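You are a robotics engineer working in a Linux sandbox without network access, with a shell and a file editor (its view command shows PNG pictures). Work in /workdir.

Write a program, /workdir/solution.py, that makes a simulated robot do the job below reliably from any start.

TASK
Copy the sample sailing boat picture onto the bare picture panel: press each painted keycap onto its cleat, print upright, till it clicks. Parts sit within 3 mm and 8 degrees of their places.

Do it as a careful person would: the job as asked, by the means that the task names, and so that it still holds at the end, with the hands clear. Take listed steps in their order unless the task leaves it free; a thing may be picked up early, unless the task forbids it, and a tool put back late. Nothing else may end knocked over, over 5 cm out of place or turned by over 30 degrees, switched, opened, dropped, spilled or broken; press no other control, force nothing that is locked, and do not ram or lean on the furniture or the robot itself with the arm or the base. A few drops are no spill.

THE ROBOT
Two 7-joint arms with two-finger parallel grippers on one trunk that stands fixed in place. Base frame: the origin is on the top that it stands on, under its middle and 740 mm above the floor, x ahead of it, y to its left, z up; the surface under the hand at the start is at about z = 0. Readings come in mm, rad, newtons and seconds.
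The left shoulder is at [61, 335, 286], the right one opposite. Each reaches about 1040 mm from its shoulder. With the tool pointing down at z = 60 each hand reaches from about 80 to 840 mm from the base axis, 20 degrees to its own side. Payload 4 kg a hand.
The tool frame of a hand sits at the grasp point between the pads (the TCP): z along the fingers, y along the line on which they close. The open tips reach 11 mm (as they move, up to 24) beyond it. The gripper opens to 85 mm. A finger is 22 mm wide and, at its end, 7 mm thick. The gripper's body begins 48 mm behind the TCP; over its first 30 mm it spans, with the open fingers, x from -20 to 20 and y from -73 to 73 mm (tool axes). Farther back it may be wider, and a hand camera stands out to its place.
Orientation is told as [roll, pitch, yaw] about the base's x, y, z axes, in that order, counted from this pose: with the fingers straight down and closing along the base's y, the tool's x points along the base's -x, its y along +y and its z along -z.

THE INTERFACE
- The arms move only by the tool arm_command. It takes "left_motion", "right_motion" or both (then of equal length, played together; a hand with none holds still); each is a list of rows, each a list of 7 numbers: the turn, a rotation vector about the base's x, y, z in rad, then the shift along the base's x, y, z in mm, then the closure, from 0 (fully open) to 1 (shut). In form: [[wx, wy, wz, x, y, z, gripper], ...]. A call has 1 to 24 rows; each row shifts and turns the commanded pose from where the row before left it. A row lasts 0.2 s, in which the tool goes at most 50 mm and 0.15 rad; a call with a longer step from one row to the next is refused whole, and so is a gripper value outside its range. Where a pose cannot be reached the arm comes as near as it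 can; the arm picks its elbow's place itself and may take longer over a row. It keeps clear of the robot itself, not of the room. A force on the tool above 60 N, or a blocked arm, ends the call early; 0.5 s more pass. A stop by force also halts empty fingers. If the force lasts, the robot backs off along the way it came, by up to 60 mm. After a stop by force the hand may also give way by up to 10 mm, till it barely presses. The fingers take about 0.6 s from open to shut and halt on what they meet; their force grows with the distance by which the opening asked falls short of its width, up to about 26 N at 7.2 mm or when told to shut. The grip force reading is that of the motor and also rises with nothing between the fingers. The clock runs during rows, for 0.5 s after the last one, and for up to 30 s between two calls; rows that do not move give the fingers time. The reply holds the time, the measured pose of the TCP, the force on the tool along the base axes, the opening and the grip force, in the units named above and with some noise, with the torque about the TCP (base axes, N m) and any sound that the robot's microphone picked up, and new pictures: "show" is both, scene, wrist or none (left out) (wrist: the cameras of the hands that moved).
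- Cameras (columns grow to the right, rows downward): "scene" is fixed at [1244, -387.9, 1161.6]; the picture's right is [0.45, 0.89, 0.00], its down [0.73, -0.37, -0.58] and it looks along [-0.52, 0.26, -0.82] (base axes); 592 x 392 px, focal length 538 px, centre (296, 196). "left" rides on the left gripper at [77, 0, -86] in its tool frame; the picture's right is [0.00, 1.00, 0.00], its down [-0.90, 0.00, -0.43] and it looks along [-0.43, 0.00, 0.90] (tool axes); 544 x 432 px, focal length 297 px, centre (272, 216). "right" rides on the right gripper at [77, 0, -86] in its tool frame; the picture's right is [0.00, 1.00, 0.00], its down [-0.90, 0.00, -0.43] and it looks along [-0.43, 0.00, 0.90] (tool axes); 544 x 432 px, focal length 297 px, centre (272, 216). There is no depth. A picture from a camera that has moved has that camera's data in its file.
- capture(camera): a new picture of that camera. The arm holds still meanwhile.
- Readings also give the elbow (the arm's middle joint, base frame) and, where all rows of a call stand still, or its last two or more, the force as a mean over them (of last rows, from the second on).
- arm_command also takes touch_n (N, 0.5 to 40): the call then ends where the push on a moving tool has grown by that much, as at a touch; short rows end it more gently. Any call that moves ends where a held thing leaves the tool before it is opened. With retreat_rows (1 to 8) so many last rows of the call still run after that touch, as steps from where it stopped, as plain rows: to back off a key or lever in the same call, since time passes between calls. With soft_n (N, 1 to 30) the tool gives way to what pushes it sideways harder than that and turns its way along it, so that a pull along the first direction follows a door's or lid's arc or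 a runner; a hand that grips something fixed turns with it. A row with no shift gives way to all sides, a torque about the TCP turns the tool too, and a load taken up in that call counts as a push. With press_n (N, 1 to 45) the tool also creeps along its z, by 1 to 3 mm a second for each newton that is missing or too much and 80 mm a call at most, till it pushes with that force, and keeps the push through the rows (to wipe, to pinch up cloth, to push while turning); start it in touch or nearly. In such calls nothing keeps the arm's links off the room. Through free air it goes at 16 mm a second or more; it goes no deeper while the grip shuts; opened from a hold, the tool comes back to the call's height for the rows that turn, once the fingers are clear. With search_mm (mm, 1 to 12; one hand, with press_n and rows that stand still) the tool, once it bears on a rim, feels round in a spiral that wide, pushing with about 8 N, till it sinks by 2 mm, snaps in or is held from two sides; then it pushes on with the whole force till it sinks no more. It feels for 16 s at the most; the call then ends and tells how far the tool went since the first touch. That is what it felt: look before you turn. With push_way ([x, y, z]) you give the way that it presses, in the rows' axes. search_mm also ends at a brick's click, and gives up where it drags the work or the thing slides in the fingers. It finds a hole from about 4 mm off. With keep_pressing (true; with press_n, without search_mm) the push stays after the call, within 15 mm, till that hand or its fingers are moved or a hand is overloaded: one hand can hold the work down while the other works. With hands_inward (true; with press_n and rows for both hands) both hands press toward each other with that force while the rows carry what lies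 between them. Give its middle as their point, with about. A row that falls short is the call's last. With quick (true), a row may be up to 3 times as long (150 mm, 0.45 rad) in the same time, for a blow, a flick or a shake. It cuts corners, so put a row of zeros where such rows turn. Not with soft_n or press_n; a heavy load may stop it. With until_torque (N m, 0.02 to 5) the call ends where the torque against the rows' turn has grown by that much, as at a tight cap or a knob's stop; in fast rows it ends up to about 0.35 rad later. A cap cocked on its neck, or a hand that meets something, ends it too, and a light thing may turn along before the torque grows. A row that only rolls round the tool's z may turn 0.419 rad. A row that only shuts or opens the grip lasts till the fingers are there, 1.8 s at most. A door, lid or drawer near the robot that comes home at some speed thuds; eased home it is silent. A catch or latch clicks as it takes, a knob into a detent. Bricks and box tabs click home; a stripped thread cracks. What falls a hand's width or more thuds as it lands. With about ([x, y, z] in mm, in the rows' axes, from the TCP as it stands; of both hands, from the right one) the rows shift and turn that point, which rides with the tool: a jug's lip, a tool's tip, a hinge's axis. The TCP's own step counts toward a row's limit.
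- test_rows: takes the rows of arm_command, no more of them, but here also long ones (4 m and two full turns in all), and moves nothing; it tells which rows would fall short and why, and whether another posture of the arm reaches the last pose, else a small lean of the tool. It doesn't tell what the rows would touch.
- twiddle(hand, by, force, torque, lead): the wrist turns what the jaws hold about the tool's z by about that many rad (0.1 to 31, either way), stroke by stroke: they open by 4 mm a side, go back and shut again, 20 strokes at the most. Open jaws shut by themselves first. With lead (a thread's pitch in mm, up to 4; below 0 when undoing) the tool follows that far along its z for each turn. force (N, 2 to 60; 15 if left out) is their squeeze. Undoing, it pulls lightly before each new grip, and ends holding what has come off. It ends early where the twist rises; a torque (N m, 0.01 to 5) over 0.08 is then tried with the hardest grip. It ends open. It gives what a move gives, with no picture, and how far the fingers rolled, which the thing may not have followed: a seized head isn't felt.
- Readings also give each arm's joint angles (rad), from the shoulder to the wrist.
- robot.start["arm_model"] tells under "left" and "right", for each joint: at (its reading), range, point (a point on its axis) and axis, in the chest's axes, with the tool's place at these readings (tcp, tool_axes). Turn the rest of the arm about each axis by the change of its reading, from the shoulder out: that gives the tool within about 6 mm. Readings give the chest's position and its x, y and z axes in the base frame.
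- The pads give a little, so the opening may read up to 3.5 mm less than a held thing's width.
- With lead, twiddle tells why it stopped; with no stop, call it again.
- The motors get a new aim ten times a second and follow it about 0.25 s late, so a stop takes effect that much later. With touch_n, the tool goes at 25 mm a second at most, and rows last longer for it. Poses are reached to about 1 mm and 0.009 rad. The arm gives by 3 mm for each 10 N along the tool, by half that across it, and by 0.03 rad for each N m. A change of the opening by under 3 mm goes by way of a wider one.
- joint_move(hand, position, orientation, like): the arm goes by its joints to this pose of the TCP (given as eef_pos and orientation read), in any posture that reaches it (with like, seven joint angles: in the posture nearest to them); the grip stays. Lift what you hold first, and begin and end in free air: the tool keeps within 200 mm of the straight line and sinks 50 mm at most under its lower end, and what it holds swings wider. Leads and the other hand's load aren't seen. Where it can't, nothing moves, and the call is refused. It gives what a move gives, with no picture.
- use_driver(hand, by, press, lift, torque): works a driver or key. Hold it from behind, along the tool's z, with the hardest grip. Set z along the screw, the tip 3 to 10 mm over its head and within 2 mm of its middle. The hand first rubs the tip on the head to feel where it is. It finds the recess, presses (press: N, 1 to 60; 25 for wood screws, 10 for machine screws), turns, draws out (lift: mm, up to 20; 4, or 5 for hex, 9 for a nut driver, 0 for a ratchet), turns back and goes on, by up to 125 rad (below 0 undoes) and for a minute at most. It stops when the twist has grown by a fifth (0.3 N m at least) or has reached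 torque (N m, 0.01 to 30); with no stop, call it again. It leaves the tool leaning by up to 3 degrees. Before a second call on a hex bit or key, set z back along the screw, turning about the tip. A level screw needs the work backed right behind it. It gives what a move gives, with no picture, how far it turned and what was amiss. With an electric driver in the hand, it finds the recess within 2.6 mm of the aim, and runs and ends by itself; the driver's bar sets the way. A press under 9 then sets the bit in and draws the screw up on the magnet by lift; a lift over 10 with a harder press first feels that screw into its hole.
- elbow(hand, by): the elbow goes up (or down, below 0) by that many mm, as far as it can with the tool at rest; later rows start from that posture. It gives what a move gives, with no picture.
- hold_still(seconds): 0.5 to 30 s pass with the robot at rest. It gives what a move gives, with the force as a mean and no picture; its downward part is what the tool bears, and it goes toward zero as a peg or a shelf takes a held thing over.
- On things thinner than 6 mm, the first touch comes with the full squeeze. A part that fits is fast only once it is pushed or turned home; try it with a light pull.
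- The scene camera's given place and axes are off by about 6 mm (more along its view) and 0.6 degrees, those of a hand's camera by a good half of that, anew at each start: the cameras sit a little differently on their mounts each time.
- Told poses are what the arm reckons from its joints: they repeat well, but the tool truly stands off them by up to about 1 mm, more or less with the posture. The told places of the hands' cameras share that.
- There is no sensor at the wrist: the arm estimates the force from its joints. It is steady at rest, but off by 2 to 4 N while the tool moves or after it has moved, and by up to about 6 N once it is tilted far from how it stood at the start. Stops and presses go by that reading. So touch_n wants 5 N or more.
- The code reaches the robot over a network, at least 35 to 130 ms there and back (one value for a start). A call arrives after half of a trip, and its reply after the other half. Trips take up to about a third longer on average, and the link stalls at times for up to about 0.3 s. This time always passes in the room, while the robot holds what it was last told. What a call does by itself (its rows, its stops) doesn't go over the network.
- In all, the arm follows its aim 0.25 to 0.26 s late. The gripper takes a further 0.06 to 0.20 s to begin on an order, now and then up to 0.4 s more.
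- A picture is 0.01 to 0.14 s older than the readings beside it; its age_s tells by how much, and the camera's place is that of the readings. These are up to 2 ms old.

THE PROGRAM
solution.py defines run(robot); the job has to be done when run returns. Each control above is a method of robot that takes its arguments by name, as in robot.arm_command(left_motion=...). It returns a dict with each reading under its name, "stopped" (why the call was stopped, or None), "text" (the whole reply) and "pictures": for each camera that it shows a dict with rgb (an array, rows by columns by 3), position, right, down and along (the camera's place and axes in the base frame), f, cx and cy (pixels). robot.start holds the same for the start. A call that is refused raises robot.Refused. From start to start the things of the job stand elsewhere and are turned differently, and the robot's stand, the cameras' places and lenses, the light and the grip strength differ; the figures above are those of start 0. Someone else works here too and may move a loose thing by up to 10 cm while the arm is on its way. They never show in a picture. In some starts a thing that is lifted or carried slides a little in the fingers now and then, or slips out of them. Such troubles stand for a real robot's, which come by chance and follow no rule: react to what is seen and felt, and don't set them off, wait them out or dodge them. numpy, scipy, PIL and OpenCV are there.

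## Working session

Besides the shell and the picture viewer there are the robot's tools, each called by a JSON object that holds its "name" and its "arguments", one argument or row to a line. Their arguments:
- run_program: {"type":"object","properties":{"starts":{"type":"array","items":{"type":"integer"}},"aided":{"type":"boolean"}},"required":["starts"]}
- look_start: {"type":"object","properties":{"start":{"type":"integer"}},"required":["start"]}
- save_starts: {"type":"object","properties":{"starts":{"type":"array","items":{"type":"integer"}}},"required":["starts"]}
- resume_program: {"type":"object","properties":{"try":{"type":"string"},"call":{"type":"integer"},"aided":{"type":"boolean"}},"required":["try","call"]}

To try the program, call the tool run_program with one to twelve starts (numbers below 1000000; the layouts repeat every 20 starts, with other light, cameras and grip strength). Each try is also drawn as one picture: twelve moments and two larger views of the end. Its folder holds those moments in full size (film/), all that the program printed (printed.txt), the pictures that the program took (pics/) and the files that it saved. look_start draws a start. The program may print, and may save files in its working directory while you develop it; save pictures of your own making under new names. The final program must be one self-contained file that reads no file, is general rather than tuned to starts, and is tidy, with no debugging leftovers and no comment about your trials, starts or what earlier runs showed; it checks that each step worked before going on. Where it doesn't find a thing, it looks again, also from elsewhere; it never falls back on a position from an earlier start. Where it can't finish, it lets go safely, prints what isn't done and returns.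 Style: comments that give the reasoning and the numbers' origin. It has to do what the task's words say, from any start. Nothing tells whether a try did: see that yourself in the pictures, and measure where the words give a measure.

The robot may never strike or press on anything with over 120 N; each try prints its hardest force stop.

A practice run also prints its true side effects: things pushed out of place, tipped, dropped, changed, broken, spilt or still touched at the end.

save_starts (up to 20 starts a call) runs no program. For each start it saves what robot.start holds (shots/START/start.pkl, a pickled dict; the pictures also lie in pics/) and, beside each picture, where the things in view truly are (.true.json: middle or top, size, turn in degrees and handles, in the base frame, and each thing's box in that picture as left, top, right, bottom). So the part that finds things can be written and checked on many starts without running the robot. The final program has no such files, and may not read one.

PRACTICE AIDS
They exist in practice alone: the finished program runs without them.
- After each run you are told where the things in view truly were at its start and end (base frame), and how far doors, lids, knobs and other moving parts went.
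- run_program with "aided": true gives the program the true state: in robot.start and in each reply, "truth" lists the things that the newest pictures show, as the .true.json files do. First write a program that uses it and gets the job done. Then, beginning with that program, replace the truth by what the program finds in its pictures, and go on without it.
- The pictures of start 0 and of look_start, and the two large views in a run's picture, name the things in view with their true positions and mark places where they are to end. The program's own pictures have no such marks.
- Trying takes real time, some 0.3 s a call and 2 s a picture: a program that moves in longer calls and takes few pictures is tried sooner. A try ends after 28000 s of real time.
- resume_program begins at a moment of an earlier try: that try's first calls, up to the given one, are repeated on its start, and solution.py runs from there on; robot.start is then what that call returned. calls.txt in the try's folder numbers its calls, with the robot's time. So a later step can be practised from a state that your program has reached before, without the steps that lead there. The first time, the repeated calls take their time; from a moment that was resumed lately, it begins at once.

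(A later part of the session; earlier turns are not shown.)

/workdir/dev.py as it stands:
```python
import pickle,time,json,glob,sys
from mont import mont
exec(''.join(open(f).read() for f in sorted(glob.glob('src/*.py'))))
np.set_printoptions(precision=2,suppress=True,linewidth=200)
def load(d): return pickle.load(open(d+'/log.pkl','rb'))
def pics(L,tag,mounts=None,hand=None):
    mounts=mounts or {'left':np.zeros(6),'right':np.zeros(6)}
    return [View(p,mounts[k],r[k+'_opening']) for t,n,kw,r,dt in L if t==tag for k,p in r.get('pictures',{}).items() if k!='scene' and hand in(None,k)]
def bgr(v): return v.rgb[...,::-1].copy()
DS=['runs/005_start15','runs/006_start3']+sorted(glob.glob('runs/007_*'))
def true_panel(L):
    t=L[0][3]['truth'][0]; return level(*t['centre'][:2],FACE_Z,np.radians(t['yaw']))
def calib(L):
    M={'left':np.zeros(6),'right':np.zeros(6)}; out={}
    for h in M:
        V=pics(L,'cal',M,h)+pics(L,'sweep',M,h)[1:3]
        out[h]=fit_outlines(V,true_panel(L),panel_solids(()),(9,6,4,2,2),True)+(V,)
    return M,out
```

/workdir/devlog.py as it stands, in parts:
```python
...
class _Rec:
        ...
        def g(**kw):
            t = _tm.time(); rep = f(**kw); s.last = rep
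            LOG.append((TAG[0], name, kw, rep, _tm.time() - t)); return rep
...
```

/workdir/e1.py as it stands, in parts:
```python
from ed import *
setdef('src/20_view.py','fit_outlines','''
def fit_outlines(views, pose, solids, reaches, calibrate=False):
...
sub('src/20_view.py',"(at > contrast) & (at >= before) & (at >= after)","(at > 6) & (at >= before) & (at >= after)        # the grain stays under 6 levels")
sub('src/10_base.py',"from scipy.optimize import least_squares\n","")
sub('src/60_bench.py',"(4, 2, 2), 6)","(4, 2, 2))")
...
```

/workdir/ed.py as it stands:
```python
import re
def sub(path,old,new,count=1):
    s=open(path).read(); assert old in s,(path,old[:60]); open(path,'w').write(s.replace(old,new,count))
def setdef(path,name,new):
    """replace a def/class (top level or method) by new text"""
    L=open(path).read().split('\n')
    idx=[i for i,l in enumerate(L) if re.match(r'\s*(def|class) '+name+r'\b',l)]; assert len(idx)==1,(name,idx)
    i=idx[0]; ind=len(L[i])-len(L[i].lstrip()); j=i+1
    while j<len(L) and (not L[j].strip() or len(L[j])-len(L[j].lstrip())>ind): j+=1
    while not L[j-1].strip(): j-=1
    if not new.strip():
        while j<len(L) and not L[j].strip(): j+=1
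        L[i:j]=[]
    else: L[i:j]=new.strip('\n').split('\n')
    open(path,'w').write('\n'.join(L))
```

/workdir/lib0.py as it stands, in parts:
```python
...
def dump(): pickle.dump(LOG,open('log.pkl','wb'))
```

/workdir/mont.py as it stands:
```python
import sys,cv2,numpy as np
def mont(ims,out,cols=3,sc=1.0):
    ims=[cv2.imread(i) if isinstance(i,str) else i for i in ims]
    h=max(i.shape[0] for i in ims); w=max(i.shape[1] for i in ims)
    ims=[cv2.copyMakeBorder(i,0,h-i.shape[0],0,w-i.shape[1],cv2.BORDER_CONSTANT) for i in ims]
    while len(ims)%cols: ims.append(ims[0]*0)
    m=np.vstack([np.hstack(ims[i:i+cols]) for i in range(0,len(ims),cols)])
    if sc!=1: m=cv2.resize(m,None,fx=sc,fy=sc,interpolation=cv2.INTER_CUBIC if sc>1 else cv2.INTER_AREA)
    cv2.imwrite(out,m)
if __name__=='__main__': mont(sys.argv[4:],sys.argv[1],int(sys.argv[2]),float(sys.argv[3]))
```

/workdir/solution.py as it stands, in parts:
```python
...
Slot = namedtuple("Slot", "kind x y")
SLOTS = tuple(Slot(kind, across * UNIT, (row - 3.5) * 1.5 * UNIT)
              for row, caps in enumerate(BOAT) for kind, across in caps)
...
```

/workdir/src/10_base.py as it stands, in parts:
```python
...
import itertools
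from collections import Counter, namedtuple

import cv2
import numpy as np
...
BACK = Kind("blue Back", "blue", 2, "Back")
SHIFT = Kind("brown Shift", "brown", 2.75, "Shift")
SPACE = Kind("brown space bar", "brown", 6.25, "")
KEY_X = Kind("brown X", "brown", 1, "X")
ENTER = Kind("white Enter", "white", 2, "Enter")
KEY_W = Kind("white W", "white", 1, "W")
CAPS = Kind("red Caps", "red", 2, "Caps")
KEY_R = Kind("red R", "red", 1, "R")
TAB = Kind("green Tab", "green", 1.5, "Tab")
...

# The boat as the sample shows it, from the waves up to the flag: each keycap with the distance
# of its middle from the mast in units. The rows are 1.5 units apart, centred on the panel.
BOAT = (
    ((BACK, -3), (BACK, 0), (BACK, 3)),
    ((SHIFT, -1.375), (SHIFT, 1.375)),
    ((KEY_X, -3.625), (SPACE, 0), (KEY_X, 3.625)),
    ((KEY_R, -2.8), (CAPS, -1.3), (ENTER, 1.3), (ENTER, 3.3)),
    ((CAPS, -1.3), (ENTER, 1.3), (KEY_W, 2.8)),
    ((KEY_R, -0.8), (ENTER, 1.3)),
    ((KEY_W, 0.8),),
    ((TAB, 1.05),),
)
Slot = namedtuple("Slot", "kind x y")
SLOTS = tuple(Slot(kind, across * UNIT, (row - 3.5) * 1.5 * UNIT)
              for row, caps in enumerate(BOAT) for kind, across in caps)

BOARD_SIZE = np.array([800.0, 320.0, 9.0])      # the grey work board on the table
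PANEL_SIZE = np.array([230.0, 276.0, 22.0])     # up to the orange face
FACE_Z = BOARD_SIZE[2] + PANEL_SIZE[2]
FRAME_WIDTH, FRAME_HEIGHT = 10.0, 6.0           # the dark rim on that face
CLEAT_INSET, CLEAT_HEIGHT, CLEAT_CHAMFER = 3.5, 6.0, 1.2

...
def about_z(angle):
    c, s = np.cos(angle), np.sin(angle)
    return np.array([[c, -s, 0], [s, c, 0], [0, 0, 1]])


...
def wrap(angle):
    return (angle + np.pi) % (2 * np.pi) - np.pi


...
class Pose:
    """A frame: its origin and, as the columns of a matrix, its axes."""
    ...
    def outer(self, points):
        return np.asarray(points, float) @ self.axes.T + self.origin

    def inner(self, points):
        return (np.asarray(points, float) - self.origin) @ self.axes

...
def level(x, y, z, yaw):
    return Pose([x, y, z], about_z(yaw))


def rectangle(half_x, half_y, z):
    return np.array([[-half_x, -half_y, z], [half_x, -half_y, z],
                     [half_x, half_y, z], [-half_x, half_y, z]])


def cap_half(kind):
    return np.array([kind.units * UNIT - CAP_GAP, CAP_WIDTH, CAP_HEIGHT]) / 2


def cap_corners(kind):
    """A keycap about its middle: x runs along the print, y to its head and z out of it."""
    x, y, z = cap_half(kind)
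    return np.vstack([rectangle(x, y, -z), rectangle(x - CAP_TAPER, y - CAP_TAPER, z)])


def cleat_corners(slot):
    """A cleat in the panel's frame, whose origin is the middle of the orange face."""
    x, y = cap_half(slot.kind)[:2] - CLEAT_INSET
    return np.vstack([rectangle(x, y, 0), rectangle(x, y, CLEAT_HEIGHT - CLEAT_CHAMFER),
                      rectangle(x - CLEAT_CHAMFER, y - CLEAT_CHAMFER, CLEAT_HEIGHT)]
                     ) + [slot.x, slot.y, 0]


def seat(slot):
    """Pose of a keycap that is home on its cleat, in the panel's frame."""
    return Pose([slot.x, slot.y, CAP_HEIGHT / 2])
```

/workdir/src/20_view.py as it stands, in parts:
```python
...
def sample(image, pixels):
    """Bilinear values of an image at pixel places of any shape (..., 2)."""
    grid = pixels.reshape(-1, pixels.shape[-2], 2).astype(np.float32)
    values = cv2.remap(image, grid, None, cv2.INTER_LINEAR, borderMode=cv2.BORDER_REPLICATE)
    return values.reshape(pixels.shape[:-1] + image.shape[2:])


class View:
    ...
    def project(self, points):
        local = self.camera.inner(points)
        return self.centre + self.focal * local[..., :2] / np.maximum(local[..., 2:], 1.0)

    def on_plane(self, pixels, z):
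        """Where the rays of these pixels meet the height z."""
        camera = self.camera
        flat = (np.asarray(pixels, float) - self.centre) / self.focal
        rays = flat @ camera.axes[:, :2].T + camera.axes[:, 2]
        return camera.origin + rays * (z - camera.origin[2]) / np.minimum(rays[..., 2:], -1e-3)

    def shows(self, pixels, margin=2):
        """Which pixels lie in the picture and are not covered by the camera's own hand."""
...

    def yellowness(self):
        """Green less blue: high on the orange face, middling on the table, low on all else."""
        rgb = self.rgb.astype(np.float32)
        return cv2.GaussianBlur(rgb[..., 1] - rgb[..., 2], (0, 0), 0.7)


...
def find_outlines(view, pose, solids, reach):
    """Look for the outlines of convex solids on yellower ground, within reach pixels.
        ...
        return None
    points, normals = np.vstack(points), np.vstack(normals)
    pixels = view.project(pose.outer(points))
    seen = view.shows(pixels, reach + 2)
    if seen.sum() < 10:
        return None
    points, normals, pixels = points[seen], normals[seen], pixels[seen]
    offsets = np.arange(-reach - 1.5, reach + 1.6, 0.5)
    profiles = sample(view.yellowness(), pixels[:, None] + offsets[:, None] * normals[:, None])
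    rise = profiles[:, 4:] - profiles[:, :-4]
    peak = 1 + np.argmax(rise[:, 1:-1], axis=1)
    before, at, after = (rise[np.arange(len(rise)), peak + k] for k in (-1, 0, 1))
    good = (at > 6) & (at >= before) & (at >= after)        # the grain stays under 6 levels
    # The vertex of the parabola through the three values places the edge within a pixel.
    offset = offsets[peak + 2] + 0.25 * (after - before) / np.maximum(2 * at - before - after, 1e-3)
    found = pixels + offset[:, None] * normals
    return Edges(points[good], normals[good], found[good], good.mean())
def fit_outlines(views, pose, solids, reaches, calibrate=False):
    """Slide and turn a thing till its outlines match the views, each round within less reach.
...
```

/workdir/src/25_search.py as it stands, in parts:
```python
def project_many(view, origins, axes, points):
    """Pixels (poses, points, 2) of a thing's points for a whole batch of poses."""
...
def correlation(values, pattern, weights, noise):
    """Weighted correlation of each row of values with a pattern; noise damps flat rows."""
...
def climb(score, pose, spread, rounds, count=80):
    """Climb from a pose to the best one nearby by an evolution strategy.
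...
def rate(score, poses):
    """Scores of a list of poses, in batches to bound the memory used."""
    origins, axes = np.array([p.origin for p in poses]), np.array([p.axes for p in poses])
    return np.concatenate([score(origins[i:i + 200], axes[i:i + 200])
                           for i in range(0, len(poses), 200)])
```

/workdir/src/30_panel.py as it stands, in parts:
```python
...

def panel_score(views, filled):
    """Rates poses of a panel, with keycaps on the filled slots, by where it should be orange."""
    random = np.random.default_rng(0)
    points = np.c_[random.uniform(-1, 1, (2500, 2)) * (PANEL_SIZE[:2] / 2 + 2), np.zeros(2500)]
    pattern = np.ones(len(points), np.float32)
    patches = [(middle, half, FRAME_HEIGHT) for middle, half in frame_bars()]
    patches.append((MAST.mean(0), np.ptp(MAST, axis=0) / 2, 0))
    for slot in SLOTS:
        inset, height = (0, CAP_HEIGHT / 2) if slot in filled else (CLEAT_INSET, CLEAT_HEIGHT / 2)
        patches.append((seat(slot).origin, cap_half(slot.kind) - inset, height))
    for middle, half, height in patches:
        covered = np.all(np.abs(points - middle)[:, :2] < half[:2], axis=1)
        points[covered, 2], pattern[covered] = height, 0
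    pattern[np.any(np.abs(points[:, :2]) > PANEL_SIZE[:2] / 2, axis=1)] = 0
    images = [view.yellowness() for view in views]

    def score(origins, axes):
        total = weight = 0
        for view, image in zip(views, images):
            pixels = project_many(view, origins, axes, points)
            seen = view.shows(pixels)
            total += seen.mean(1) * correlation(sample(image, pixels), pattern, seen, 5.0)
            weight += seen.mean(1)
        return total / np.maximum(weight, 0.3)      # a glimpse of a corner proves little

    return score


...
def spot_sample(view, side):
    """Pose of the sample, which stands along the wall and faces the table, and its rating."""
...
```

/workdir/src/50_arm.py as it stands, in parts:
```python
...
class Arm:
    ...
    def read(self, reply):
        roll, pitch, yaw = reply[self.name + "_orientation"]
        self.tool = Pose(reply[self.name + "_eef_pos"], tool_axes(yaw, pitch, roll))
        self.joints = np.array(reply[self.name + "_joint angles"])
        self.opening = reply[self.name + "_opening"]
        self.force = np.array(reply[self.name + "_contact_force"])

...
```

```bash
cd /workdir && cat t6.py && ls runs runs/007_start1 && cat lib0.py | head -80
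```

```text
exec(open('dev.py').read())
from scipy.optimize import least_squares
R=[]
for d in DS:
    L=load(d); M,out=calib(L)
    for h in M:
        p,q,V=out[h]; m=M[h]; m0=m.copy()
        E=[(v,e) for v in V for e in [find_outlines(v,p,panel_solids(())[:-1],3)] if e]
        def f(a):
            m[:]=a[3:9]; P=level(a[0],a[1],31+a[12],a[2]); r=[]
            for v,e in E:
                pts=e.points*[1+a[9],1+a[10],1]+np.outer(e.points[:,2]>1,[0,0,a[13]])
                u=(v.project(P.outer(pts))-v.centre)/v.focal; u=u*(1+a[11]*np.sum(u*u,1,keepdims=True))*v.focal+v.centre
                r.append(np.sum((u-e.found)*e.normals,1)+a[14])
            return np.concatenate(r+[np.repeat(m/[4,4,5,.006,.006,.006]*.2,100)])
        r=least_squares(f,np.r_[p.origin[:2],p.yaw,m,np.zeros(6)],loss='cauchy',f_scale=.7,x_scale='jac'); a=r.x; R.append(a[3:])
        print(d[-7:],h[0],true_panel(L).inner(p.origin)[:2],round(np.degrees(wrap(p.yaw-true_panel(L).yaw)),2),round(q,2),m0[:3],m0[3:]*1000,'|',a[3:6],a[9:12]*100,a[12:])
print(np.mean(R,0)*100,np.std(R,0)*100)
runs:
002_start1
003_start0
004_start0
005_start15
005_start3
006_start3
007_start1
007_start13
007_start14
007_start16
007_start7
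007_start8

runs/007_start1:
calls.txt
film
film.png
log.pkl
pics
printed.txt
solution.py
import numpy as np, pickle, time
from scipy.spatial.transform import Rotation as Rot
R0=np.diag([-1.,1,-1])
def Rz(a): return Rot.from_euler('z',a).as_matrix()
def Ry(a): return Rot.from_euler('y',a).as_matrix()
def Rx(a): return Rot.from_euler('x',a).as_matrix()
LOG=[]
class H:
    def __init__(s,robot,name):
        s.r=robot; s.n=name; s.g=1-robot.start[name+'_opening']/85.; s.g=min(1,max(0,s.g)); s.take(robot.start); s.p=s.mp.copy(); s.R=s.mR.copy()
    def take(s,rep,tag=''):
        s.rep=rep; s.mp=np.array(rep[s.n+'_eef_pos']); s.mR=Rot.from_euler('xyz',rep[s.n+'_orientation']).as_matrix()@R0
        LOG.append((tag,s.n,rep))
    def rows(s,p,R,g,step=45,ast=0.14):
        w=Rot.from_matrix(R@s.R.T).as_rotvec(); d=np.array(p)-s.p
        n=max(1,int(np.ceil(max(np.linalg.norm(d)/step,np.linalg.norm(w)/ast))))
        return [[*(w/n),*(d/n),g]]*n
    def go(s,p=None,R=None,g=None,show=None,hold=0,step=45,tag='',**kw):
        p=s.p if p is None else np.array(p,float); R=s.R if R is None else R; g=s.g if g is None else g
        rows=s.rows(p,R,g,step)+[[0,0,0,0,0,0,g]]*hold
        rows=[[float(x) for x in r] for r in rows]
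        while rows:
            a={s.n+'_motion':rows[:24]}; rows=rows[24:]
            if show and not rows: a['show']=show
            t=time.time()
            rep=s.r.arm_command(**a,**kw); s.take(rep,tag)
            if rep['stopped']: break
        s.p=p.copy(); s.R=R; s.g=g
        print(tag,'t=%.1f'%rep['clock'],'rt=%.1f'%(time.time()-t),'aim',np.round(p,1),'err',np.round(s.mp-p,1),np.round(Rot.from_matrix(s.mR@R.T).as_rotvec(),3),'F',rep[s.n+'_contact_force'],'open',rep[s.n+'_opening'],rep[s.n+'_grip_force'],'STOP' if rep['stopped'] else '',rep['stopped'] or '',{k:v for k,v in rep.items() if not k.startswith(('left_','right_','chest','left joints','right joints')) and k not in('text','pictures','truth','stopped','clock')})
        if rep['stopped']: s.p=s.mp.copy(); s.R=s.mR.copy()
        return rep
def dump(): pickle.dump(LOG,open('log.pkl','wb'))
```

View /workdir/start0/pics/000_scene.png

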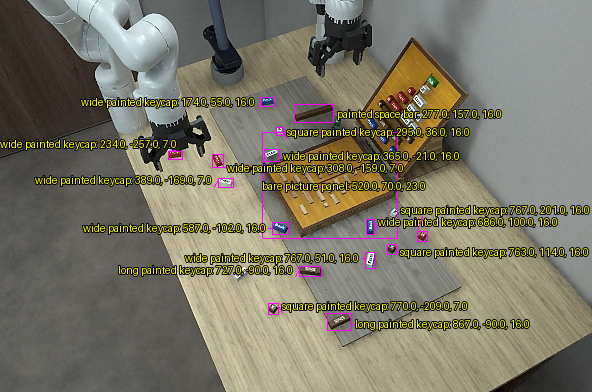

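```bash
cd /workdir && cat > t7.py <<'EOF'
exec(open('dev.py').read())
from scipy.optimize import least_squares
from scipy.sparse import lil_matrix
# joint fit: per-slot xy, inset, height, chamfer
sl=[Slot(s.kind,s.x*1.0067,s.y/28.575*29) for s in SLOTS]
G=dict(inset=3.5,h=6.0,ch=1.2)
def corners(s,g):
    x,y=cap_half(s.kind)[:2]-g[0]
    return np.vstack([rectangle(x,y,0),rectangle(x,y,g[1]-g[2]),rectangle(x-g[2],y-g[2],g[1])])+[s.x,s.y,0]
g0=np.array([3.5,6,1.2])
sets=[]
for d in DS:
    L=load(d); M={'left':np.zeros(6),'right':np.zeros(6)}
    for h in M:
        V=pics(L,'cal',M,h)+pics(L,'sweep',M,h)[1:3]
        p,q=fit_outlines(V,true_panel(L),[corners(s,g0) for s in sl],(9,6,4,2,2),True)
        E=[]
        for v in V:
            Y=v.yellowness(); v.yellowness=lambda Y=Y:Y
            for i,s in enumerate(sl):
                e=find_outlines(v,p,[corners(s,g0)],3)
                if e and len(e.points): E.append((v,i,e))
        EE=[]
        for v in V:
            es=[(i,e) for vv,i,e in E if vv is v]
            if es: EE.append((v,np.concatenate([[i]*len(e.points) for i,e in es]),*[np.vstack([e[k] for i,e in es]) for k in range(3)]))
        sets.append((d,h,p,M[h],EE,true_panel(L)))
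C=np.array([[s.x,s.y,0] for s in sl]); H=np.array([cap_half(s.kind)[:2]-3.5 for s in sl])
def res(a,k):
    d,h,p,m,EE,tp=sets[k]; g=a[:42]; b=a[42+9*k:51+9*k]; m[:]=b[3:]; P=level(b[0],b[1],31,b[2]); r=[]
    for v,idx,pts,nor,found in EE:
        loc=pts-C[idx]; loc=loc.copy(); loc[:,:2]*=1+g[38]/H[idx]; loc[:,2]+=g[39]*(loc[:,2]>1); 
        loc[:,:2]*=1+g[41]*(loc[:,2:]>5.5+g[39])/H[idx]
        q=loc+C[idx]; q[:,:2]+=g[:38].reshape(19,2)[idx]
        r.append(np.sum((v.project(P.outer(q))-found)*nor,1)+g[40])
    return np.concatenate(r+[np.repeat(m/[4,4,5,.006,.006,.006]*.2,100),np.repeat(np.r_[(P.origin-tp.origin)[:2]/1.0,wrap(P.yaw-tp.yaw)/.006]*.2,100)])
a=np.r_[np.zeros(42),np.concatenate([np.r_[s[2].origin[:2],s[2].yaw,s[3]] for s in sets])]
for it in range(4):
    A=np.eye(len(a))*1e-6; B=np.zeros(len(a))
    for k in range(len(sets)):
        r=res(a,k); ids=np.r_[np.arange(42),42+9*k+np.arange(9)]
        J=[]
        for i in ids:
            b=a.copy(); b[i]+=1e-4; J.append((res(b,k)-r)/1e-4)
        J=np.array(J); W=J/(1+(r/.7)**2)
        A[np.ix_(ids,ids)]+=W@J.T; B[ids]+=W@r
    a-=np.linalg.solve(A,B)
for i,s in enumerate(sl): print(s.kind.name,(C[i,:2]+a[2*i:2*i+2]).round(2))
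print(a[38:42]); b=a[42:].reshape(-1,9); print(b[:,3:6].mean(0),b[:,3:6].std(0),b[:,6:].mean(0)*1000,b[:,6:].std(0)*1000)
for k,s in enumerate(sets): print(s[0][-7:],s[1],b[k,:2]-s[5].origin[:2],np.degrees(wrap(b[k,2]-s[5].yaw)).round(2),b[k,3:6])
EOF
time python t7.py
```

```text
blue Back [ -57.09 -101.59]
blue Back [   0.01 -101.5 ]
blue Back [  57.09 -101.47]
brown Shift [-26.64 -72.42]
brown Shift [ 26.64 -72.41]
brown X [-69.99 -43.27]
brown space bar [  0.05 -43.31]
brown X [ 69.99 -43.36]
red R [-54.19 -14.32]
red Caps [-24.7  -14.28]
white Enter [ 24.69 -14.43]
white Enter [ 63.67 -14.48]
red Caps [-24.7   14.57]
white Enter [24.68 14.57]
white W [54.15 14.57]
red R [-15.23  43.62]
white Enter [24.68 43.6 ]
white W [15.19 72.62]
green Tab [ 19.94 101.66]
[ 0.14 -1.15  0.58  0.19]
[-0.55  0.01  2.24] [1.67 1.05 2.59] [-1.22 -0.62 -0.06] [3.6  3.76 2.69]
start15 left [0.04 0.66] -0.04 [-2.75  2.03  1.36]
start15 right [-0.01  0.15] -0.04 [0.46 0.77 0.97]
_start3 left [0.29 0.85] -0.01 [-2.48 -1.13  4.19]
_start3 right [-0.93  0.24] 0.07 [-0.68 -0.97 -0.1 ]
_start1 left [0.03 0.21] 0.22 [-1.98  0.78  4.68]
_start1 right [ 0.1  -0.03] 0.15 [-2.42  1.43  3.3 ]
start13 left [-0.51 -0.44] 0.01 [-1.04 -0.66  1.62]
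start13 right [ 1.01 -0.01] -0.16 [-1.99 -0.49  4.46]
start14 left [ 0.58 -0.7 ] -0.03 [1.55 0.23 1.64]
start14 right [1.06 0.27] -0.14 [ 0.55 -0.24  0.55]
start16 left [-0.58  0.65] 0.04 [ 0.96 -1.92  2.65]
start16 right [ 0.15 -0.6 ] -0.06 [2.09 0.15 0.57]
_start7 left [-1.48  0.2 ] 0.45 [1.19 1.6  1.6 ]
_start7 right [-0.13  0.03] 0.37 [ 1.7  -1.    8.86]
_start8 left [-0.75  0.11] 0.04 [-2.19 -0.29 -3.44]
_start8 right [-0.8   1.08] 0.06 [-1.74 -0.13  2.87]
real	0m6.654s
user	0m8.806s
sys	0m0.312s
```

```bash
cd /workdir && python - <<'EOF'
from ed import *
p='src/10_base.py'
s=open(p).read()
a=s.index('# The boat as the sample shows it'); b=s.index('BOARD_SIZE =')
s=s[:a]+'''# The boat as the sample shows it, from the waves up to the flag: each keycap with the distance
# of its middle from the mast. The rows are evenly spaced and centred on the panel.
ROW_PITCH = 29.0
BOAT = (
    ((BACK, -57.1), (BACK, 0), (BACK, 57.1)),
    ((SHIFT, -26.7), (SHIFT, 26.7)),
    ((KEY_X, -70.0), (SPACE, 0), (KEY_X, 70.0)),
    ((KEY_R, -54.2), (CAPS, -24.7), (ENTER, 24.7), (ENTER, 63.7)),
    ((CAPS, -24.7), (ENTER, 24.7), (KEY_W, 54.2)),
    ((KEY_R, -15.2), (ENTER, 24.7)),
    ((KEY_W, 15.2),),
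    ((TAB, 19.9),),
)
Slot = namedtuple("Slot", "kind x y")
SLOTS = tuple(Slot(kind, x, (row - 3.5) * ROW_PITCH)
              for row, caps in enumerate(BOAT) for kind, x in caps)

'''+s[b:]
open(p,'w').write(s)
sub(p,'CLEAT_INSET, CLEAT_HEIGHT, CLEAT_CHAMFER = 3.5, 6.0, 1.2','CLEAT_INSET, CLEAT_HEIGHT, CLEAT_CHAMFER = 3.0, 7.0, 1.2')
setdef(p,'cleat_corners','''
def cleat_corners(slot):
    """A cleat in the panel's frame, whose origin is the middle of the orange face.

    Its lowest 1.8 mm are left out: they take on the face's colour, so a camera misses them.
    """
    x, y = cap_half(slot.kind)[:2] - CLEAT_INSET
    return np.vstack([rectangle(x, y, 1.8), rectangle(x, y, CLEAT_HEIGHT - CLEAT_CHAMFER),
                      rectangle(x - CLEAT_CHAMFER, y - CLEAT_CHAMFER, CLEAT_HEIGHT)]
                     ) + [slot.x, slot.y, 0]
''')
EOF
cat > t8.py <<'EOF'
exec(open('dev.py').read())
R=[]
for d in DS:
    L=load(d); M,out=calib(L)
    for h in M:
        p,q,V=out[h]; R.append(M[h].copy()); print(d[-7:],h[0],p.origin[:2]-true_panel(L).origin[:2],round(np.degrees(wrap(p.yaw-true_panel(L).yaw)),2),round(q,2),M[h][:3],M[h][3:]*1000)
print(np.mean(R,0),np.std(R,0))
L=pickle.load(open('runs/004_start0/log.pkl','rb'))
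ims=[(t,p['rgb'][...,::-1]) for t,h,r in L for k,p in r.get('pictures',{}).items() if k!='scene']
print([t for t,i in ims])
mont([i for t,i in ims[-8:-2]],'m.png',3)
EOF
python t8.py
```

```text
start15 l [-0.09  0.58] -0.05 0.8 [-2.82  2.7  -0.44] [-3.25 -0.77  3.76]
start15 r [-0.2  0. ] -0.15 0.79 [ 0.69  1.49 -0.66] [-6.26  3.36 -1.49]
_start3 l [0.49 0.96] -0.07 0.8 [-2.37 -0.33  2.4 ] [ 1.78 -8.34 -0.92]
_start3 r [-0.79  0.36] 0.01 0.78 [-0.74 -0.39 -1.8 ] [ 3.28 -2.53 -4.85]
_start1 l [0.15 0.34] 0.12 0.79 [-1.9   1.77  2.91] [ 1.07 -3.35 -1.96]
_start1 r [0.29 0.09] 0.09 0.85 [-2.42  2.26  1.52] [-2.08 -1.33 -2.29]
start13 l [-0.69 -0.53] -0.05 0.84 [-1.08  0.3  -0.18] [-4.63 -2.98 -0.91]
start13 r [ 0.83 -0.15] -0.22 0.79 [-2.14  0.32  2.82] [-0.95  0.44  1.26]
start14 l [ 0.41 -0.79] -0.13 0.82 [ 1.58  1.26 -0.17] [ 0.64  1.83 -2.16]
start14 r [0.8  0.12] -0.25 0.78 [ 0.19  0.17 -0.96] [ 0.5  -0.65  2.07]
start16 l [-0.38  0.77] -0.06 0.84 [ 1.11 -1.05  0.92] [ 5.24  5.44 -0.95]
start16 r [ 0.31 -0.5 ] -0.09 0.86 [ 2.15  1.01 -1.22] [-1.28 -3.49  4.55]
_start7 l [-1.64  0.11] 0.41 0.79 [ 1.13  2.33 -0.16] [3.19 6.14 2.25]
_start7 r [-0.35 -0.12] 0.29 0.78 [ 1.45 -0.34  7.3 ] [-6.46 -0.85  0.63]
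_start8 l [-0.93  0.02] 0.0 0.84 [-2.23  0.56 -5.21] [-6.93  2.12  2.75]
_start8 r [-1.11  1.03] -0.05 0.77 [-2.33  0.    1.19] [-2.99 -2.15  3.32]
[-0.61  0.75  0.52 -0.   -0.    0.  ] [1.7  1.08 2.61 0.   0.   0.  ]
['', '', '', '', 'hover', 'down', 'grip', 'lift', 'over', 'pressed', 'open', 'up', 'hover', 'down', 'grip', 'lift', 'over', 'pressed', 'open', 'up', 'hover', 'down', 'grip', 'lift', 'over', 'pressed', 'open', 'up', 'hover', 'down', 'grip', 'lift', 'over', 'pressed', 'open', 'up']
```

View /workdir/m.png

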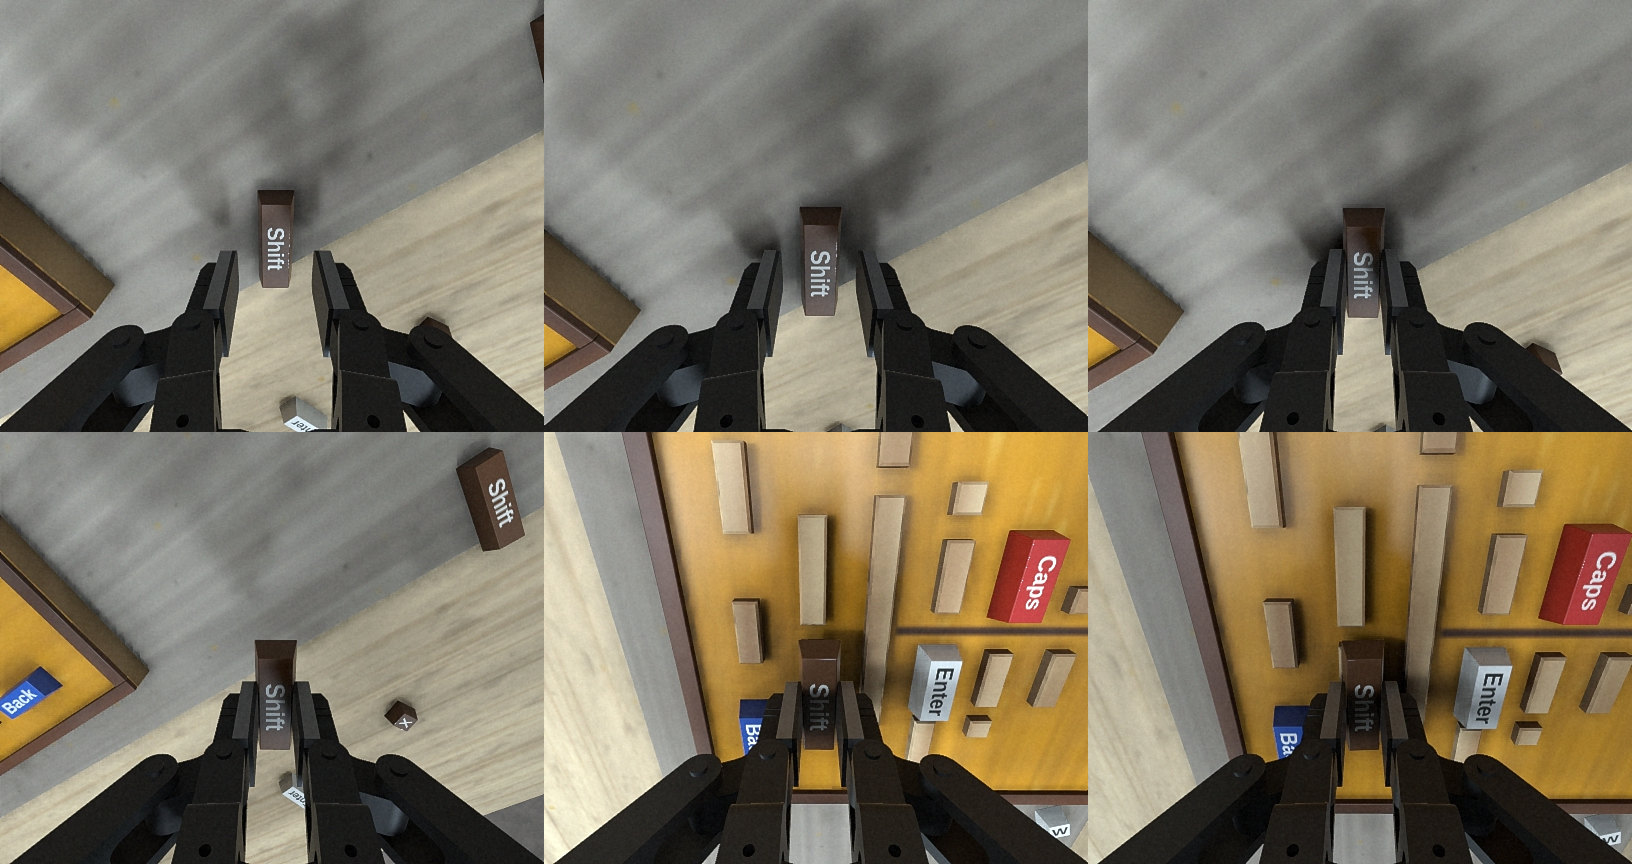

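```bash
cd /workdir && cat > t8.py <<'EOF'
exec(open('dev.py').read())
L=load(DS[0]); V=pics(L,'sweep'); mont([bgr(v) for v in V],'m.png',4,0.9)
EOF
python t8.py
```

```text
(no output)
```

View /workdir/m.png

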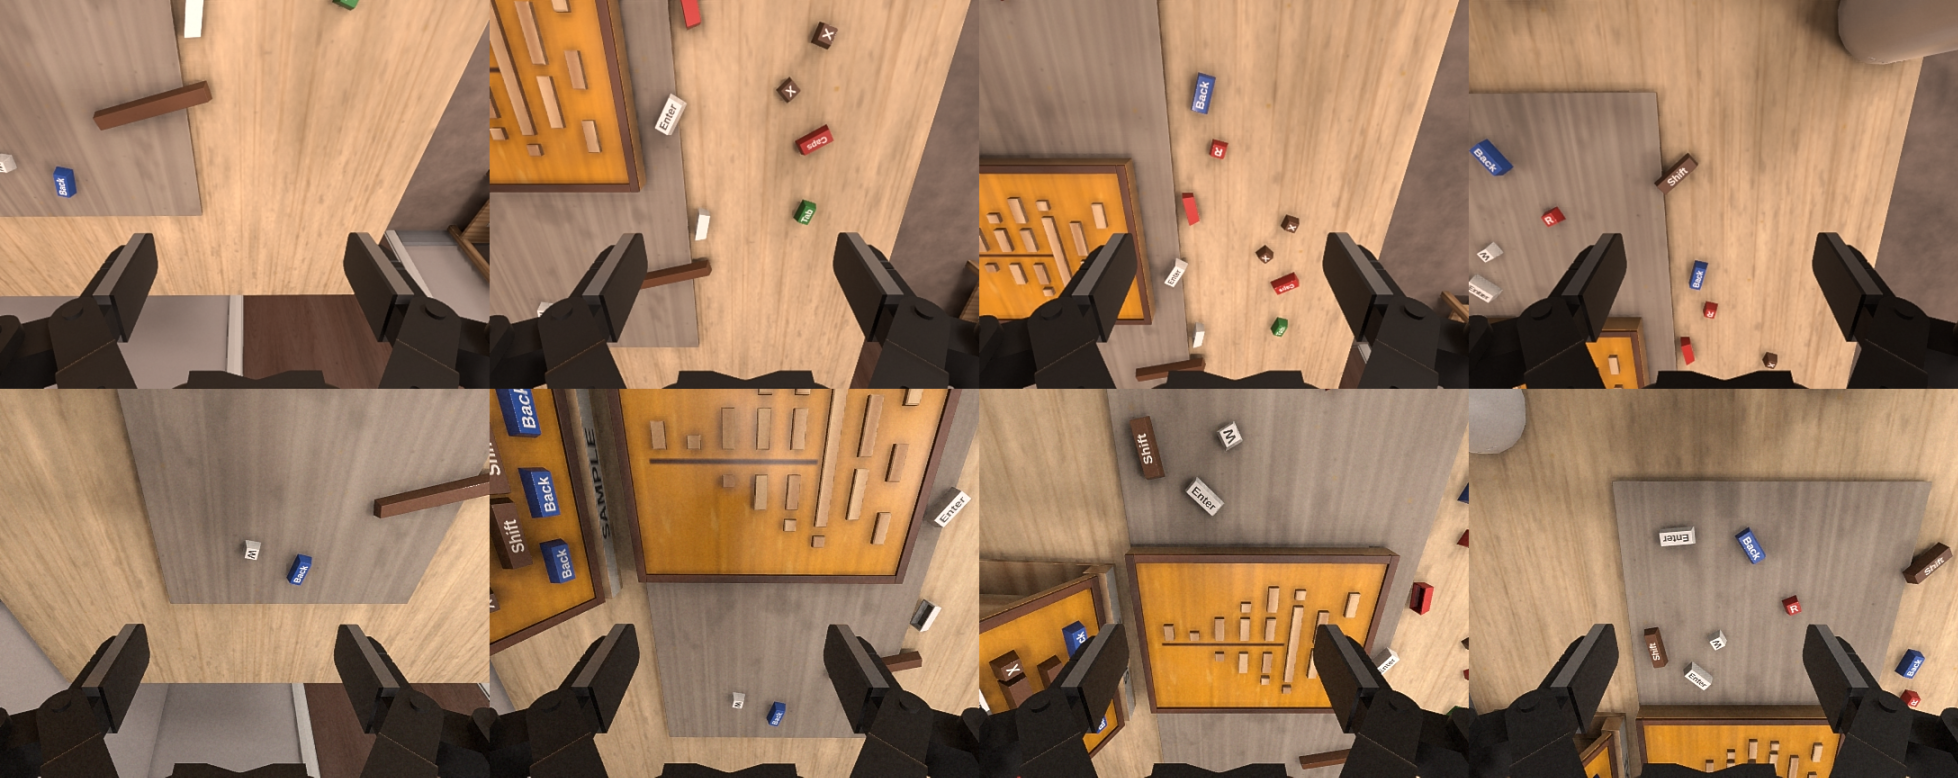

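```bash
cd /workdir && cat >> src/30_panel.py <<'EOF'
def spot_board(views, guess):
    """Pose of the board's top, from its border: it is less yellow than the table around it."""
    half = BOARD_SIZE[:2] / 2
    flat = np.random.default_rng(0).uniform(-1, 1, (5000, 2)) * (half + 30)
    beyond = np.max(np.abs(flat) - half, axis=1)
    # The panel and the sample hide the middle of the border on the wall's side.
    used = (beyond > -30) & ((np.abs(flat[:, 0]) > 200) | (flat[:, 1] < 0))
    points = np.c_[flat, -BOARD_SIZE[2] * (beyond > 0)][used]
    pattern = (beyond[used] > 0).astype(np.float32)
    board, rating = climb(pattern_score(views, points, pattern), guess, [20, 20, 0, 0, 0, 0.04], 10, 50)
    solid = np.vstack([rectangle(*half, 0), rectangle(*half, -BOARD_SIZE[2])])
    return fit_outlines(views, board, [solid], (5, 3, 2))[0], rating


EOF
python - <<'EOF'
from ed import *
p='src/30_panel.py'
sub(p,'''    images = [view.yellowness() for view in views]

    def score(origins, axes):
        total = weight = 0
        for view, image in zip(views, images):
            pixels = project_many(view, origins, axes, points)
            seen = view.shows(pixels)
            total += seen.mean(1) * correlation(sample(image, pixels), pattern, seen, 5.0)
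            weight += seen.mean(1)
        return total / np.maximum(weight, 0.3)      # a glimpse of a corner proves little

    return score
''','''    return pattern_score(views, points, pattern)
''')
sub(p,'def panel_score(','''def pattern_score(views, points, pattern):
    """Rates poses of a thing by how well the yellowness at its points follows a pattern."""
    def score(origins, axes):
        total = weight = 0
        for view in views:
            pixels = project_many(view, origins, axes, points)
            seen = view.shows(pixels)
            total += seen.mean(1) * correlation(sample(view.yellowness, pixels), pattern, seen, 5.0)
            weight += seen.mean(1)
        return total / np.maximum(weight, 0.3)      # a glimpse of a corner proves little

    return score


def panel_score(''')
p='src/20_view.py'
sub(p,'    def yellowness(self):','    @cached_property\n    def yellowness(self):')
sub(p,'view.yellowness()','view.yellowness')
sub('src/10_base.py','from collections import Counter, namedtuple\n','from collections import Counter, namedtuple\nfrom functools import cache, cached_property\n')
EOF
cat >> dev.py <<'EOF'
import os
def scene(d):
    """log, mounts, panel, sample, board"""
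    L=load(d); f=d+'/geo.pkl'
    if not os.path.exists(f):
        M,out=calib(L); P=out['left'][0]; side=1 if np.cos(P.yaw)>0 else -1
        S,r=spot_sample(pics(L,'sample',M)[-1],side)
        B,q=spot_board(pics(L,'sweep',M),level(S.origin[0],side*50,9,S.yaw))
        pickle.dump((M,[(x.origin,x.axes) for x in (P,S,B)],q),open(f,'wb'))
    M,G,q=pickle.load(open(f,'rb'))
    return (L,M,*[Pose(*g) for g in G])
EOF
cat > t8.py <<'EOF'
exec(open('dev.py').read())
ims=[]
for d in DS:
    L,M,P,S,B=scene(d); q=pickle.load(open(d+'/geo.pkl','rb'))[2]
    V=pics(L,'sweep',M)
    half=BOARD_SIZE[:2]/2
    solid = np.vstack([rectangle(*half, 0), rectangle(*half, -BOARD_SIZE[2])])
    r={}
    for v in V:
        e=find_outlines(v,B,[solid],4)
        if not e: continue
        for p,f in zip(e.points,e.found):
            w=B.inner(v.on_plane(f,9+p[2])); k=int(np.argmax(np.abs(p[:2])-half)); r.setdefault((k,int(np.sign(p[k]))),[]).append(abs(w[k]))
    print(d[-7:],round(q,2),B.origin,np.degrees(B.yaw).round(2),'P',B.inner(P.origin)[:2],np.degrees(wrap(P.yaw-B.yaw)).round(1),'S',B.inner(S.origin)[:2],np.degrees(wrap(S.yaw-B.yaw)).round(1),[float(np.median(r[k]).round(1)) for k in sorted(r)])
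EOF
python t8.py; fc-list | grep -i "liberation.*sans-bold\|LiberationSans-Bold"
```

```text
start15 0.62 [530.05 -49.89   9.  ] 179.96 P [ 0.13 19.53] -0.0 S [-20.48 263.14] -2.1 [400.2, 400.8, 160.1, 160.3]
_start3 0.62 [519.42  51.63   9.  ] 0.03 P [ 1.09 19.33] -0.1 S [  0.22 257.73] -0.2 [399.9, 399.9, 159.8, 159.3]
_start1 0.64 [526.98  46.88   9.  ] 0.22 P [ 0.24 19.46] -0.1 S [ -5.2  261.72] -0.2 [400.1, 400.1, 159.8, 159.4]
start13 0.51 [396.64 -52.16   9.  ] -179.95 P [-82.66  18.44] -0.1 S [  2.57 260.83] 2.3 [403.6, 160.0, 158.7]
start14 0.72 [480.54 -50.     9.  ] 179.84 P [ 0.07 20.79] 0.0 S [-47.84 263.26] 0.8 [400.5, 400.3, 158.6, 159.6]
start16 0.68 [519.5   50.61   9.  ] 0.02 P [ 0.13 20.16] -0.1 S [  5.17 258.03] 2.6 [401.8, 400.3, 160.1, 160.3]
_start7 0.59 [517.96 -51.72   9.  ] -179.58 P [ 0.75 19.17] -0.0 S [ -8.86 256.86] -0.5 [402.0, 400.9, 159.6, 159.5]
_start8 0.73 [528.04 -49.75   9.  ] 179.99 P [-1.03 20.23] 0.0 S [ 19.1  261.49] 0.0 [400.5, 400.3, 159.2, 158.7]bash: fc-list: command not found
```

```bash
cd /workdir && python - <<'EOF'
from ed import *
p='src/30_panel.py'
sub(p,'''    board, rating = climb(pattern_score(views, points, pattern), guess, [20, 20, 0, 0, 0, 0.04], 10, 50)
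''','''    score = pattern_score(views, points, pattern)
    guesses = [level(panel.origin[0] + dx, panel.origin[1] + dy, BOARD_SIZE[2], np.pi * (side < 0))
               for dx in range(-140, 141, 20) for dy in range(-100, 101, 20)]
    board, rating = climb(score, guesses[np.argmax(rate(score, guesses))], [8, 8, 0, 0, 0, 0.03], 8, 50)
''')
sub(p,'def spot_board(views, guess):','def spot_board(views, panel, side):')
sub('dev.py','level(S.origin[0],side*50,9,S.yaw))','P,side)')
EOF
rm runs/*/geo.pkl; python t8.py; find / -iname "*Liberation*Sans*Bold*" 2>/dev/null | head; find / -name "*.ttf" 2>/dev/null | head -20
```

```text
start15 0.62 [530.05 -49.89   9.  ] 179.96 P [ 0.12 19.53] -0.0 S [-20.48 263.14] -2.1 [400.2, 400.8, 160.1, 160.3]
_start3 0.62 [519.42  51.63   9.  ] 0.03 P [ 1.08 19.34] -0.1 S [  0.21 257.73] -0.2 [399.9, 399.9, 159.8, 159.3]
_start1 0.64 [526.98  46.88   9.  ] 0.22 P [ 0.24 19.45] -0.1 S [ -5.2  261.71] -0.2 [400.1, 400.1, 159.8, 159.4]
start13 0.74 [480.23 -52.03   9.  ] -179.94 P [ 0.94 18.5 ] -0.1 S [ 86.21 260.87] 2.3 [399.9, 400.0, 159.9, 158.9]
start14 0.72 [480.54 -49.97   9.  ] 179.84 P [ 0.08 20.82] 0.0 S [-47.82 263.3 ] 0.8 [400.5, 400.3, 158.6, 159.7]
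start16 0.68 [519.49  50.61   9.  ] 0.02 P [ 0.13 20.17] -0.1 S [  5.18 258.04] 2.6 [401.8, 400.3, 160.1, 160.3]
_start7 0.59 [517.91 -51.74   9.  ] -179.58 P [ 0.7  19.15] -0.0 S [ -8.9  256.84] -0.5 [402.0, 400.8, 159.6, 159.5]
_start8 0.73 [528.06 -49.73   9.  ] -179.99 P [-1.01 20.26] -0.0 S [ 19.21 261.51] -0.0 [400.5, 400.3, 159.2, 158.8]
```

```bash
cd /workdir && cat >> dev.py <<'EOF'
TK=[BACK]*3+[SHIFT]*2+[SPACE]+[KEY_X]*2+[ENTER]*2+[CAPS,KEY_R,ENTER,KEY_W,CAPS]
def flat_pose(t):
    c=np.array(t['centre'],float); c[2]=6.5 if c[2]<11 else 15.5
    return Pose(c,about_z(np.radians(t['yaw'])))
EOF
cat > t8.py <<'EOF'
exec(open('dev.py').read())
S_={}
def feats(v,wb):
    l=np.log(cv2.GaussianBlur(v.rgb.astype(np.float32),(0,0),.8)+10)
    f=np.dstack([l[...,0]-l[...,1]-wb[0],l[...,2]-l[...,1]-wb[1],l.mean(2)])
    g=cv2.resize(cv2.medianBlur(cv2.resize(v.rgb,None,fx=.25,fy=.25,interpolation=cv2.INTER_AREA),31),v.rgb.shape[1::-1])
    f[...,2]-=np.log(g+10.).mean(2); return f
rnd=np.random.default_rng(0)
for d in DS:
    L,M,P,S,B=scene(d); T=L[0][3]['truth'][1:]
    for h in M:
        V=pics(L,'sweep',M,h); pts=B.outer(np.c_[rnd.uniform(-1,1,(2000,2))*[390,150],np.zeros(2000)]); pts=pts[np.abs(P.inner(pts)[:,0])>170]
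        vals=np.vstack([sample(feats(v,(0,0)),px[None])[0][v.shows(px)] for v in V for px in [v.project(pts)]]); wb=np.median(vals,0)[:2]
        per=[np.median(x,0)[:2] for v in V for px in [v.project(pts)] for x in [sample(feats(v,(0,0)),px[None])[0][v.shows(px)]] if len(x)>30]
        tp=B.outer(np.c_[rnd.uniform(-1,1,(2000,2))*[390,90]-[0,270],np.zeros(2000)-9])
        tv=np.vstack([sample(feats(v,wb),px[None])[0][v.shows(px)] for v in V for px in [v.project(tp)]])
        print(d[-7:],h,wb,np.std(per,0),'table',np.median(tv,0))
        for i,t in enumerate(T):
            if t['tilt']>0: continue
            k=TK[i]; p=flat_pose(t); x,y,z=cap_half(k)
            for v in pics(L,'cap%d'%i,M,h)+V:
                px=v.project(p.outer(cap_corners(k)))
                if not v.shows(px,6).all(): continue
                if v in V and (abs(P.inner(p.origin)[0])<160 and abs(P.inner(p.origin)[1])<200): continue
                if not hasattr(v,'f'): v.f=feats(v,wb)
                m=np.zeros(v.rgb.shape[:2],np.uint8); cv2.fillConvexPoly(m,cv2.convexHull(px.round().astype(np.int32)),1)
                ring=cv2.dilate(m,np.ones((25,25)))-cv2.dilate(m,np.ones((7,7)))
                m=cv2.erode(m,np.ones((5,5)))
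                a=v.f[m>0]; S_.setdefault(k.paint,[]).append(a[rnd.integers(0,len(a),60)])
                a=v.f[ring>0]; S_.setdefault('ground',[]).append(a[rnd.integers(0,len(a),20)])
col=dict(ground=(0,200,200),blue=(255,0,0),brown=(20,70,120),red=(0,0,255),green=(0,160,0),white=(200,0,200))
A=np.full((700,800,3),255,np.uint8); Bm=A.copy()
for im in (A,Bm):
    for g in np.arange(-2,2.1,.25):
        c=(0,0,0) if g==0 else (200,200,200); cv2.line(im,(int(300+g*300),0),(int(300+g*300),700),c); cv2.line(im,(0,int(350-g*300)),(800,int(350-g*300)),c)
allp=[(k,f) for k in S_ for f in np.vstack(S_[k])]; 
for j in rnd.permutation(len(allp)):
    k,f=allp[j]; cv2.circle(A,(int(300+f[0]*300),int(350-f[1]*300)),0,col[k]); cv2.circle(Bm,(int(300+f[0]*300),int(350-f[2]*150)),0,col[k])
mont([A,Bm],'m.png',2); pickle.dump(S_,open('col.pkl','wb'))
for k in S_: print(k,np.percentile(np.vstack(S_[k]),[5,50,95],axis=0).T.ravel())
EOF
python t8.py
```

```text
start15 left [ 0.19 -0.15] [0. 0.] table [ 0.04 -0.1   0.01]
start15 right [ 0.14 -0.12] [0. 0.] table [ 0.04 -0.1   0.02]
_start3 left [ 0.08 -0.11] [0. 0.] table [ 0.04 -0.1   0.01]
_start3 right [ 0.05 -0.08] [0. 0.] table [ 0.05 -0.11  0.01]
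_start1 left [ 0.12 -0.12] [0. 0.] table [ 0.04 -0.1   0.02]
_start1 right [ 0.12 -0.11] [0. 0.] table [ 0.05 -0.1   0.01]
start13 left [ 0.04 -0.07] [0. 0.] table [ 0.03 -0.11  0.01]
start13 right [ 0.11 -0.09] [0. 0.] table [ 0.   -0.09  0.02]
start14 left [ 0.09 -0.11] [0. 0.] table [ 0.02 -0.1   0.01]
start14 right [ 0.08 -0.11] [0. 0.] table [-0.02 -0.07  0.01]
start16 left [ 0.13 -0.1 ] [0. 0.] table [ 0.02 -0.1   0.02]
start16 right [ 0.12 -0.1 ] [0. 0.] table [ 0.04 -0.1   0.01]
_start7 left [ 0.08 -0.09] [0. 0.] table [ 0.04 -0.1   0.01]
_start7 right [ 0.03 -0.07] [0. 0.] table [ 0.03 -0.1   0.02]
_start8 left [ 0.07 -0.12] [0. 0.] table [ 0.02 -0.1   0.01]
_start8 right [ 0.1  -0.13] [0. 0.] table [ 0.   -0.08  0.02]
blue [-0.48 -0.3  -0.12  0.18  0.54  0.68 -1.03 -0.32  0.34]
ground [-0.01  0.01  0.06 -0.12 -0.01  0.01 -0.28 -0.03  0.07]
brown [-0.04  0.21  0.28 -0.25 -0.14  0.06 -1.23 -0.61  0.28]
red [ 0.09  0.77  1.02 -0.12  0.03  0.08 -1.17 -0.52  0.27]
white [-0.1  -0.07 -0.01  0.01  0.07  0.11 -0.38  0.19  0.55]
```

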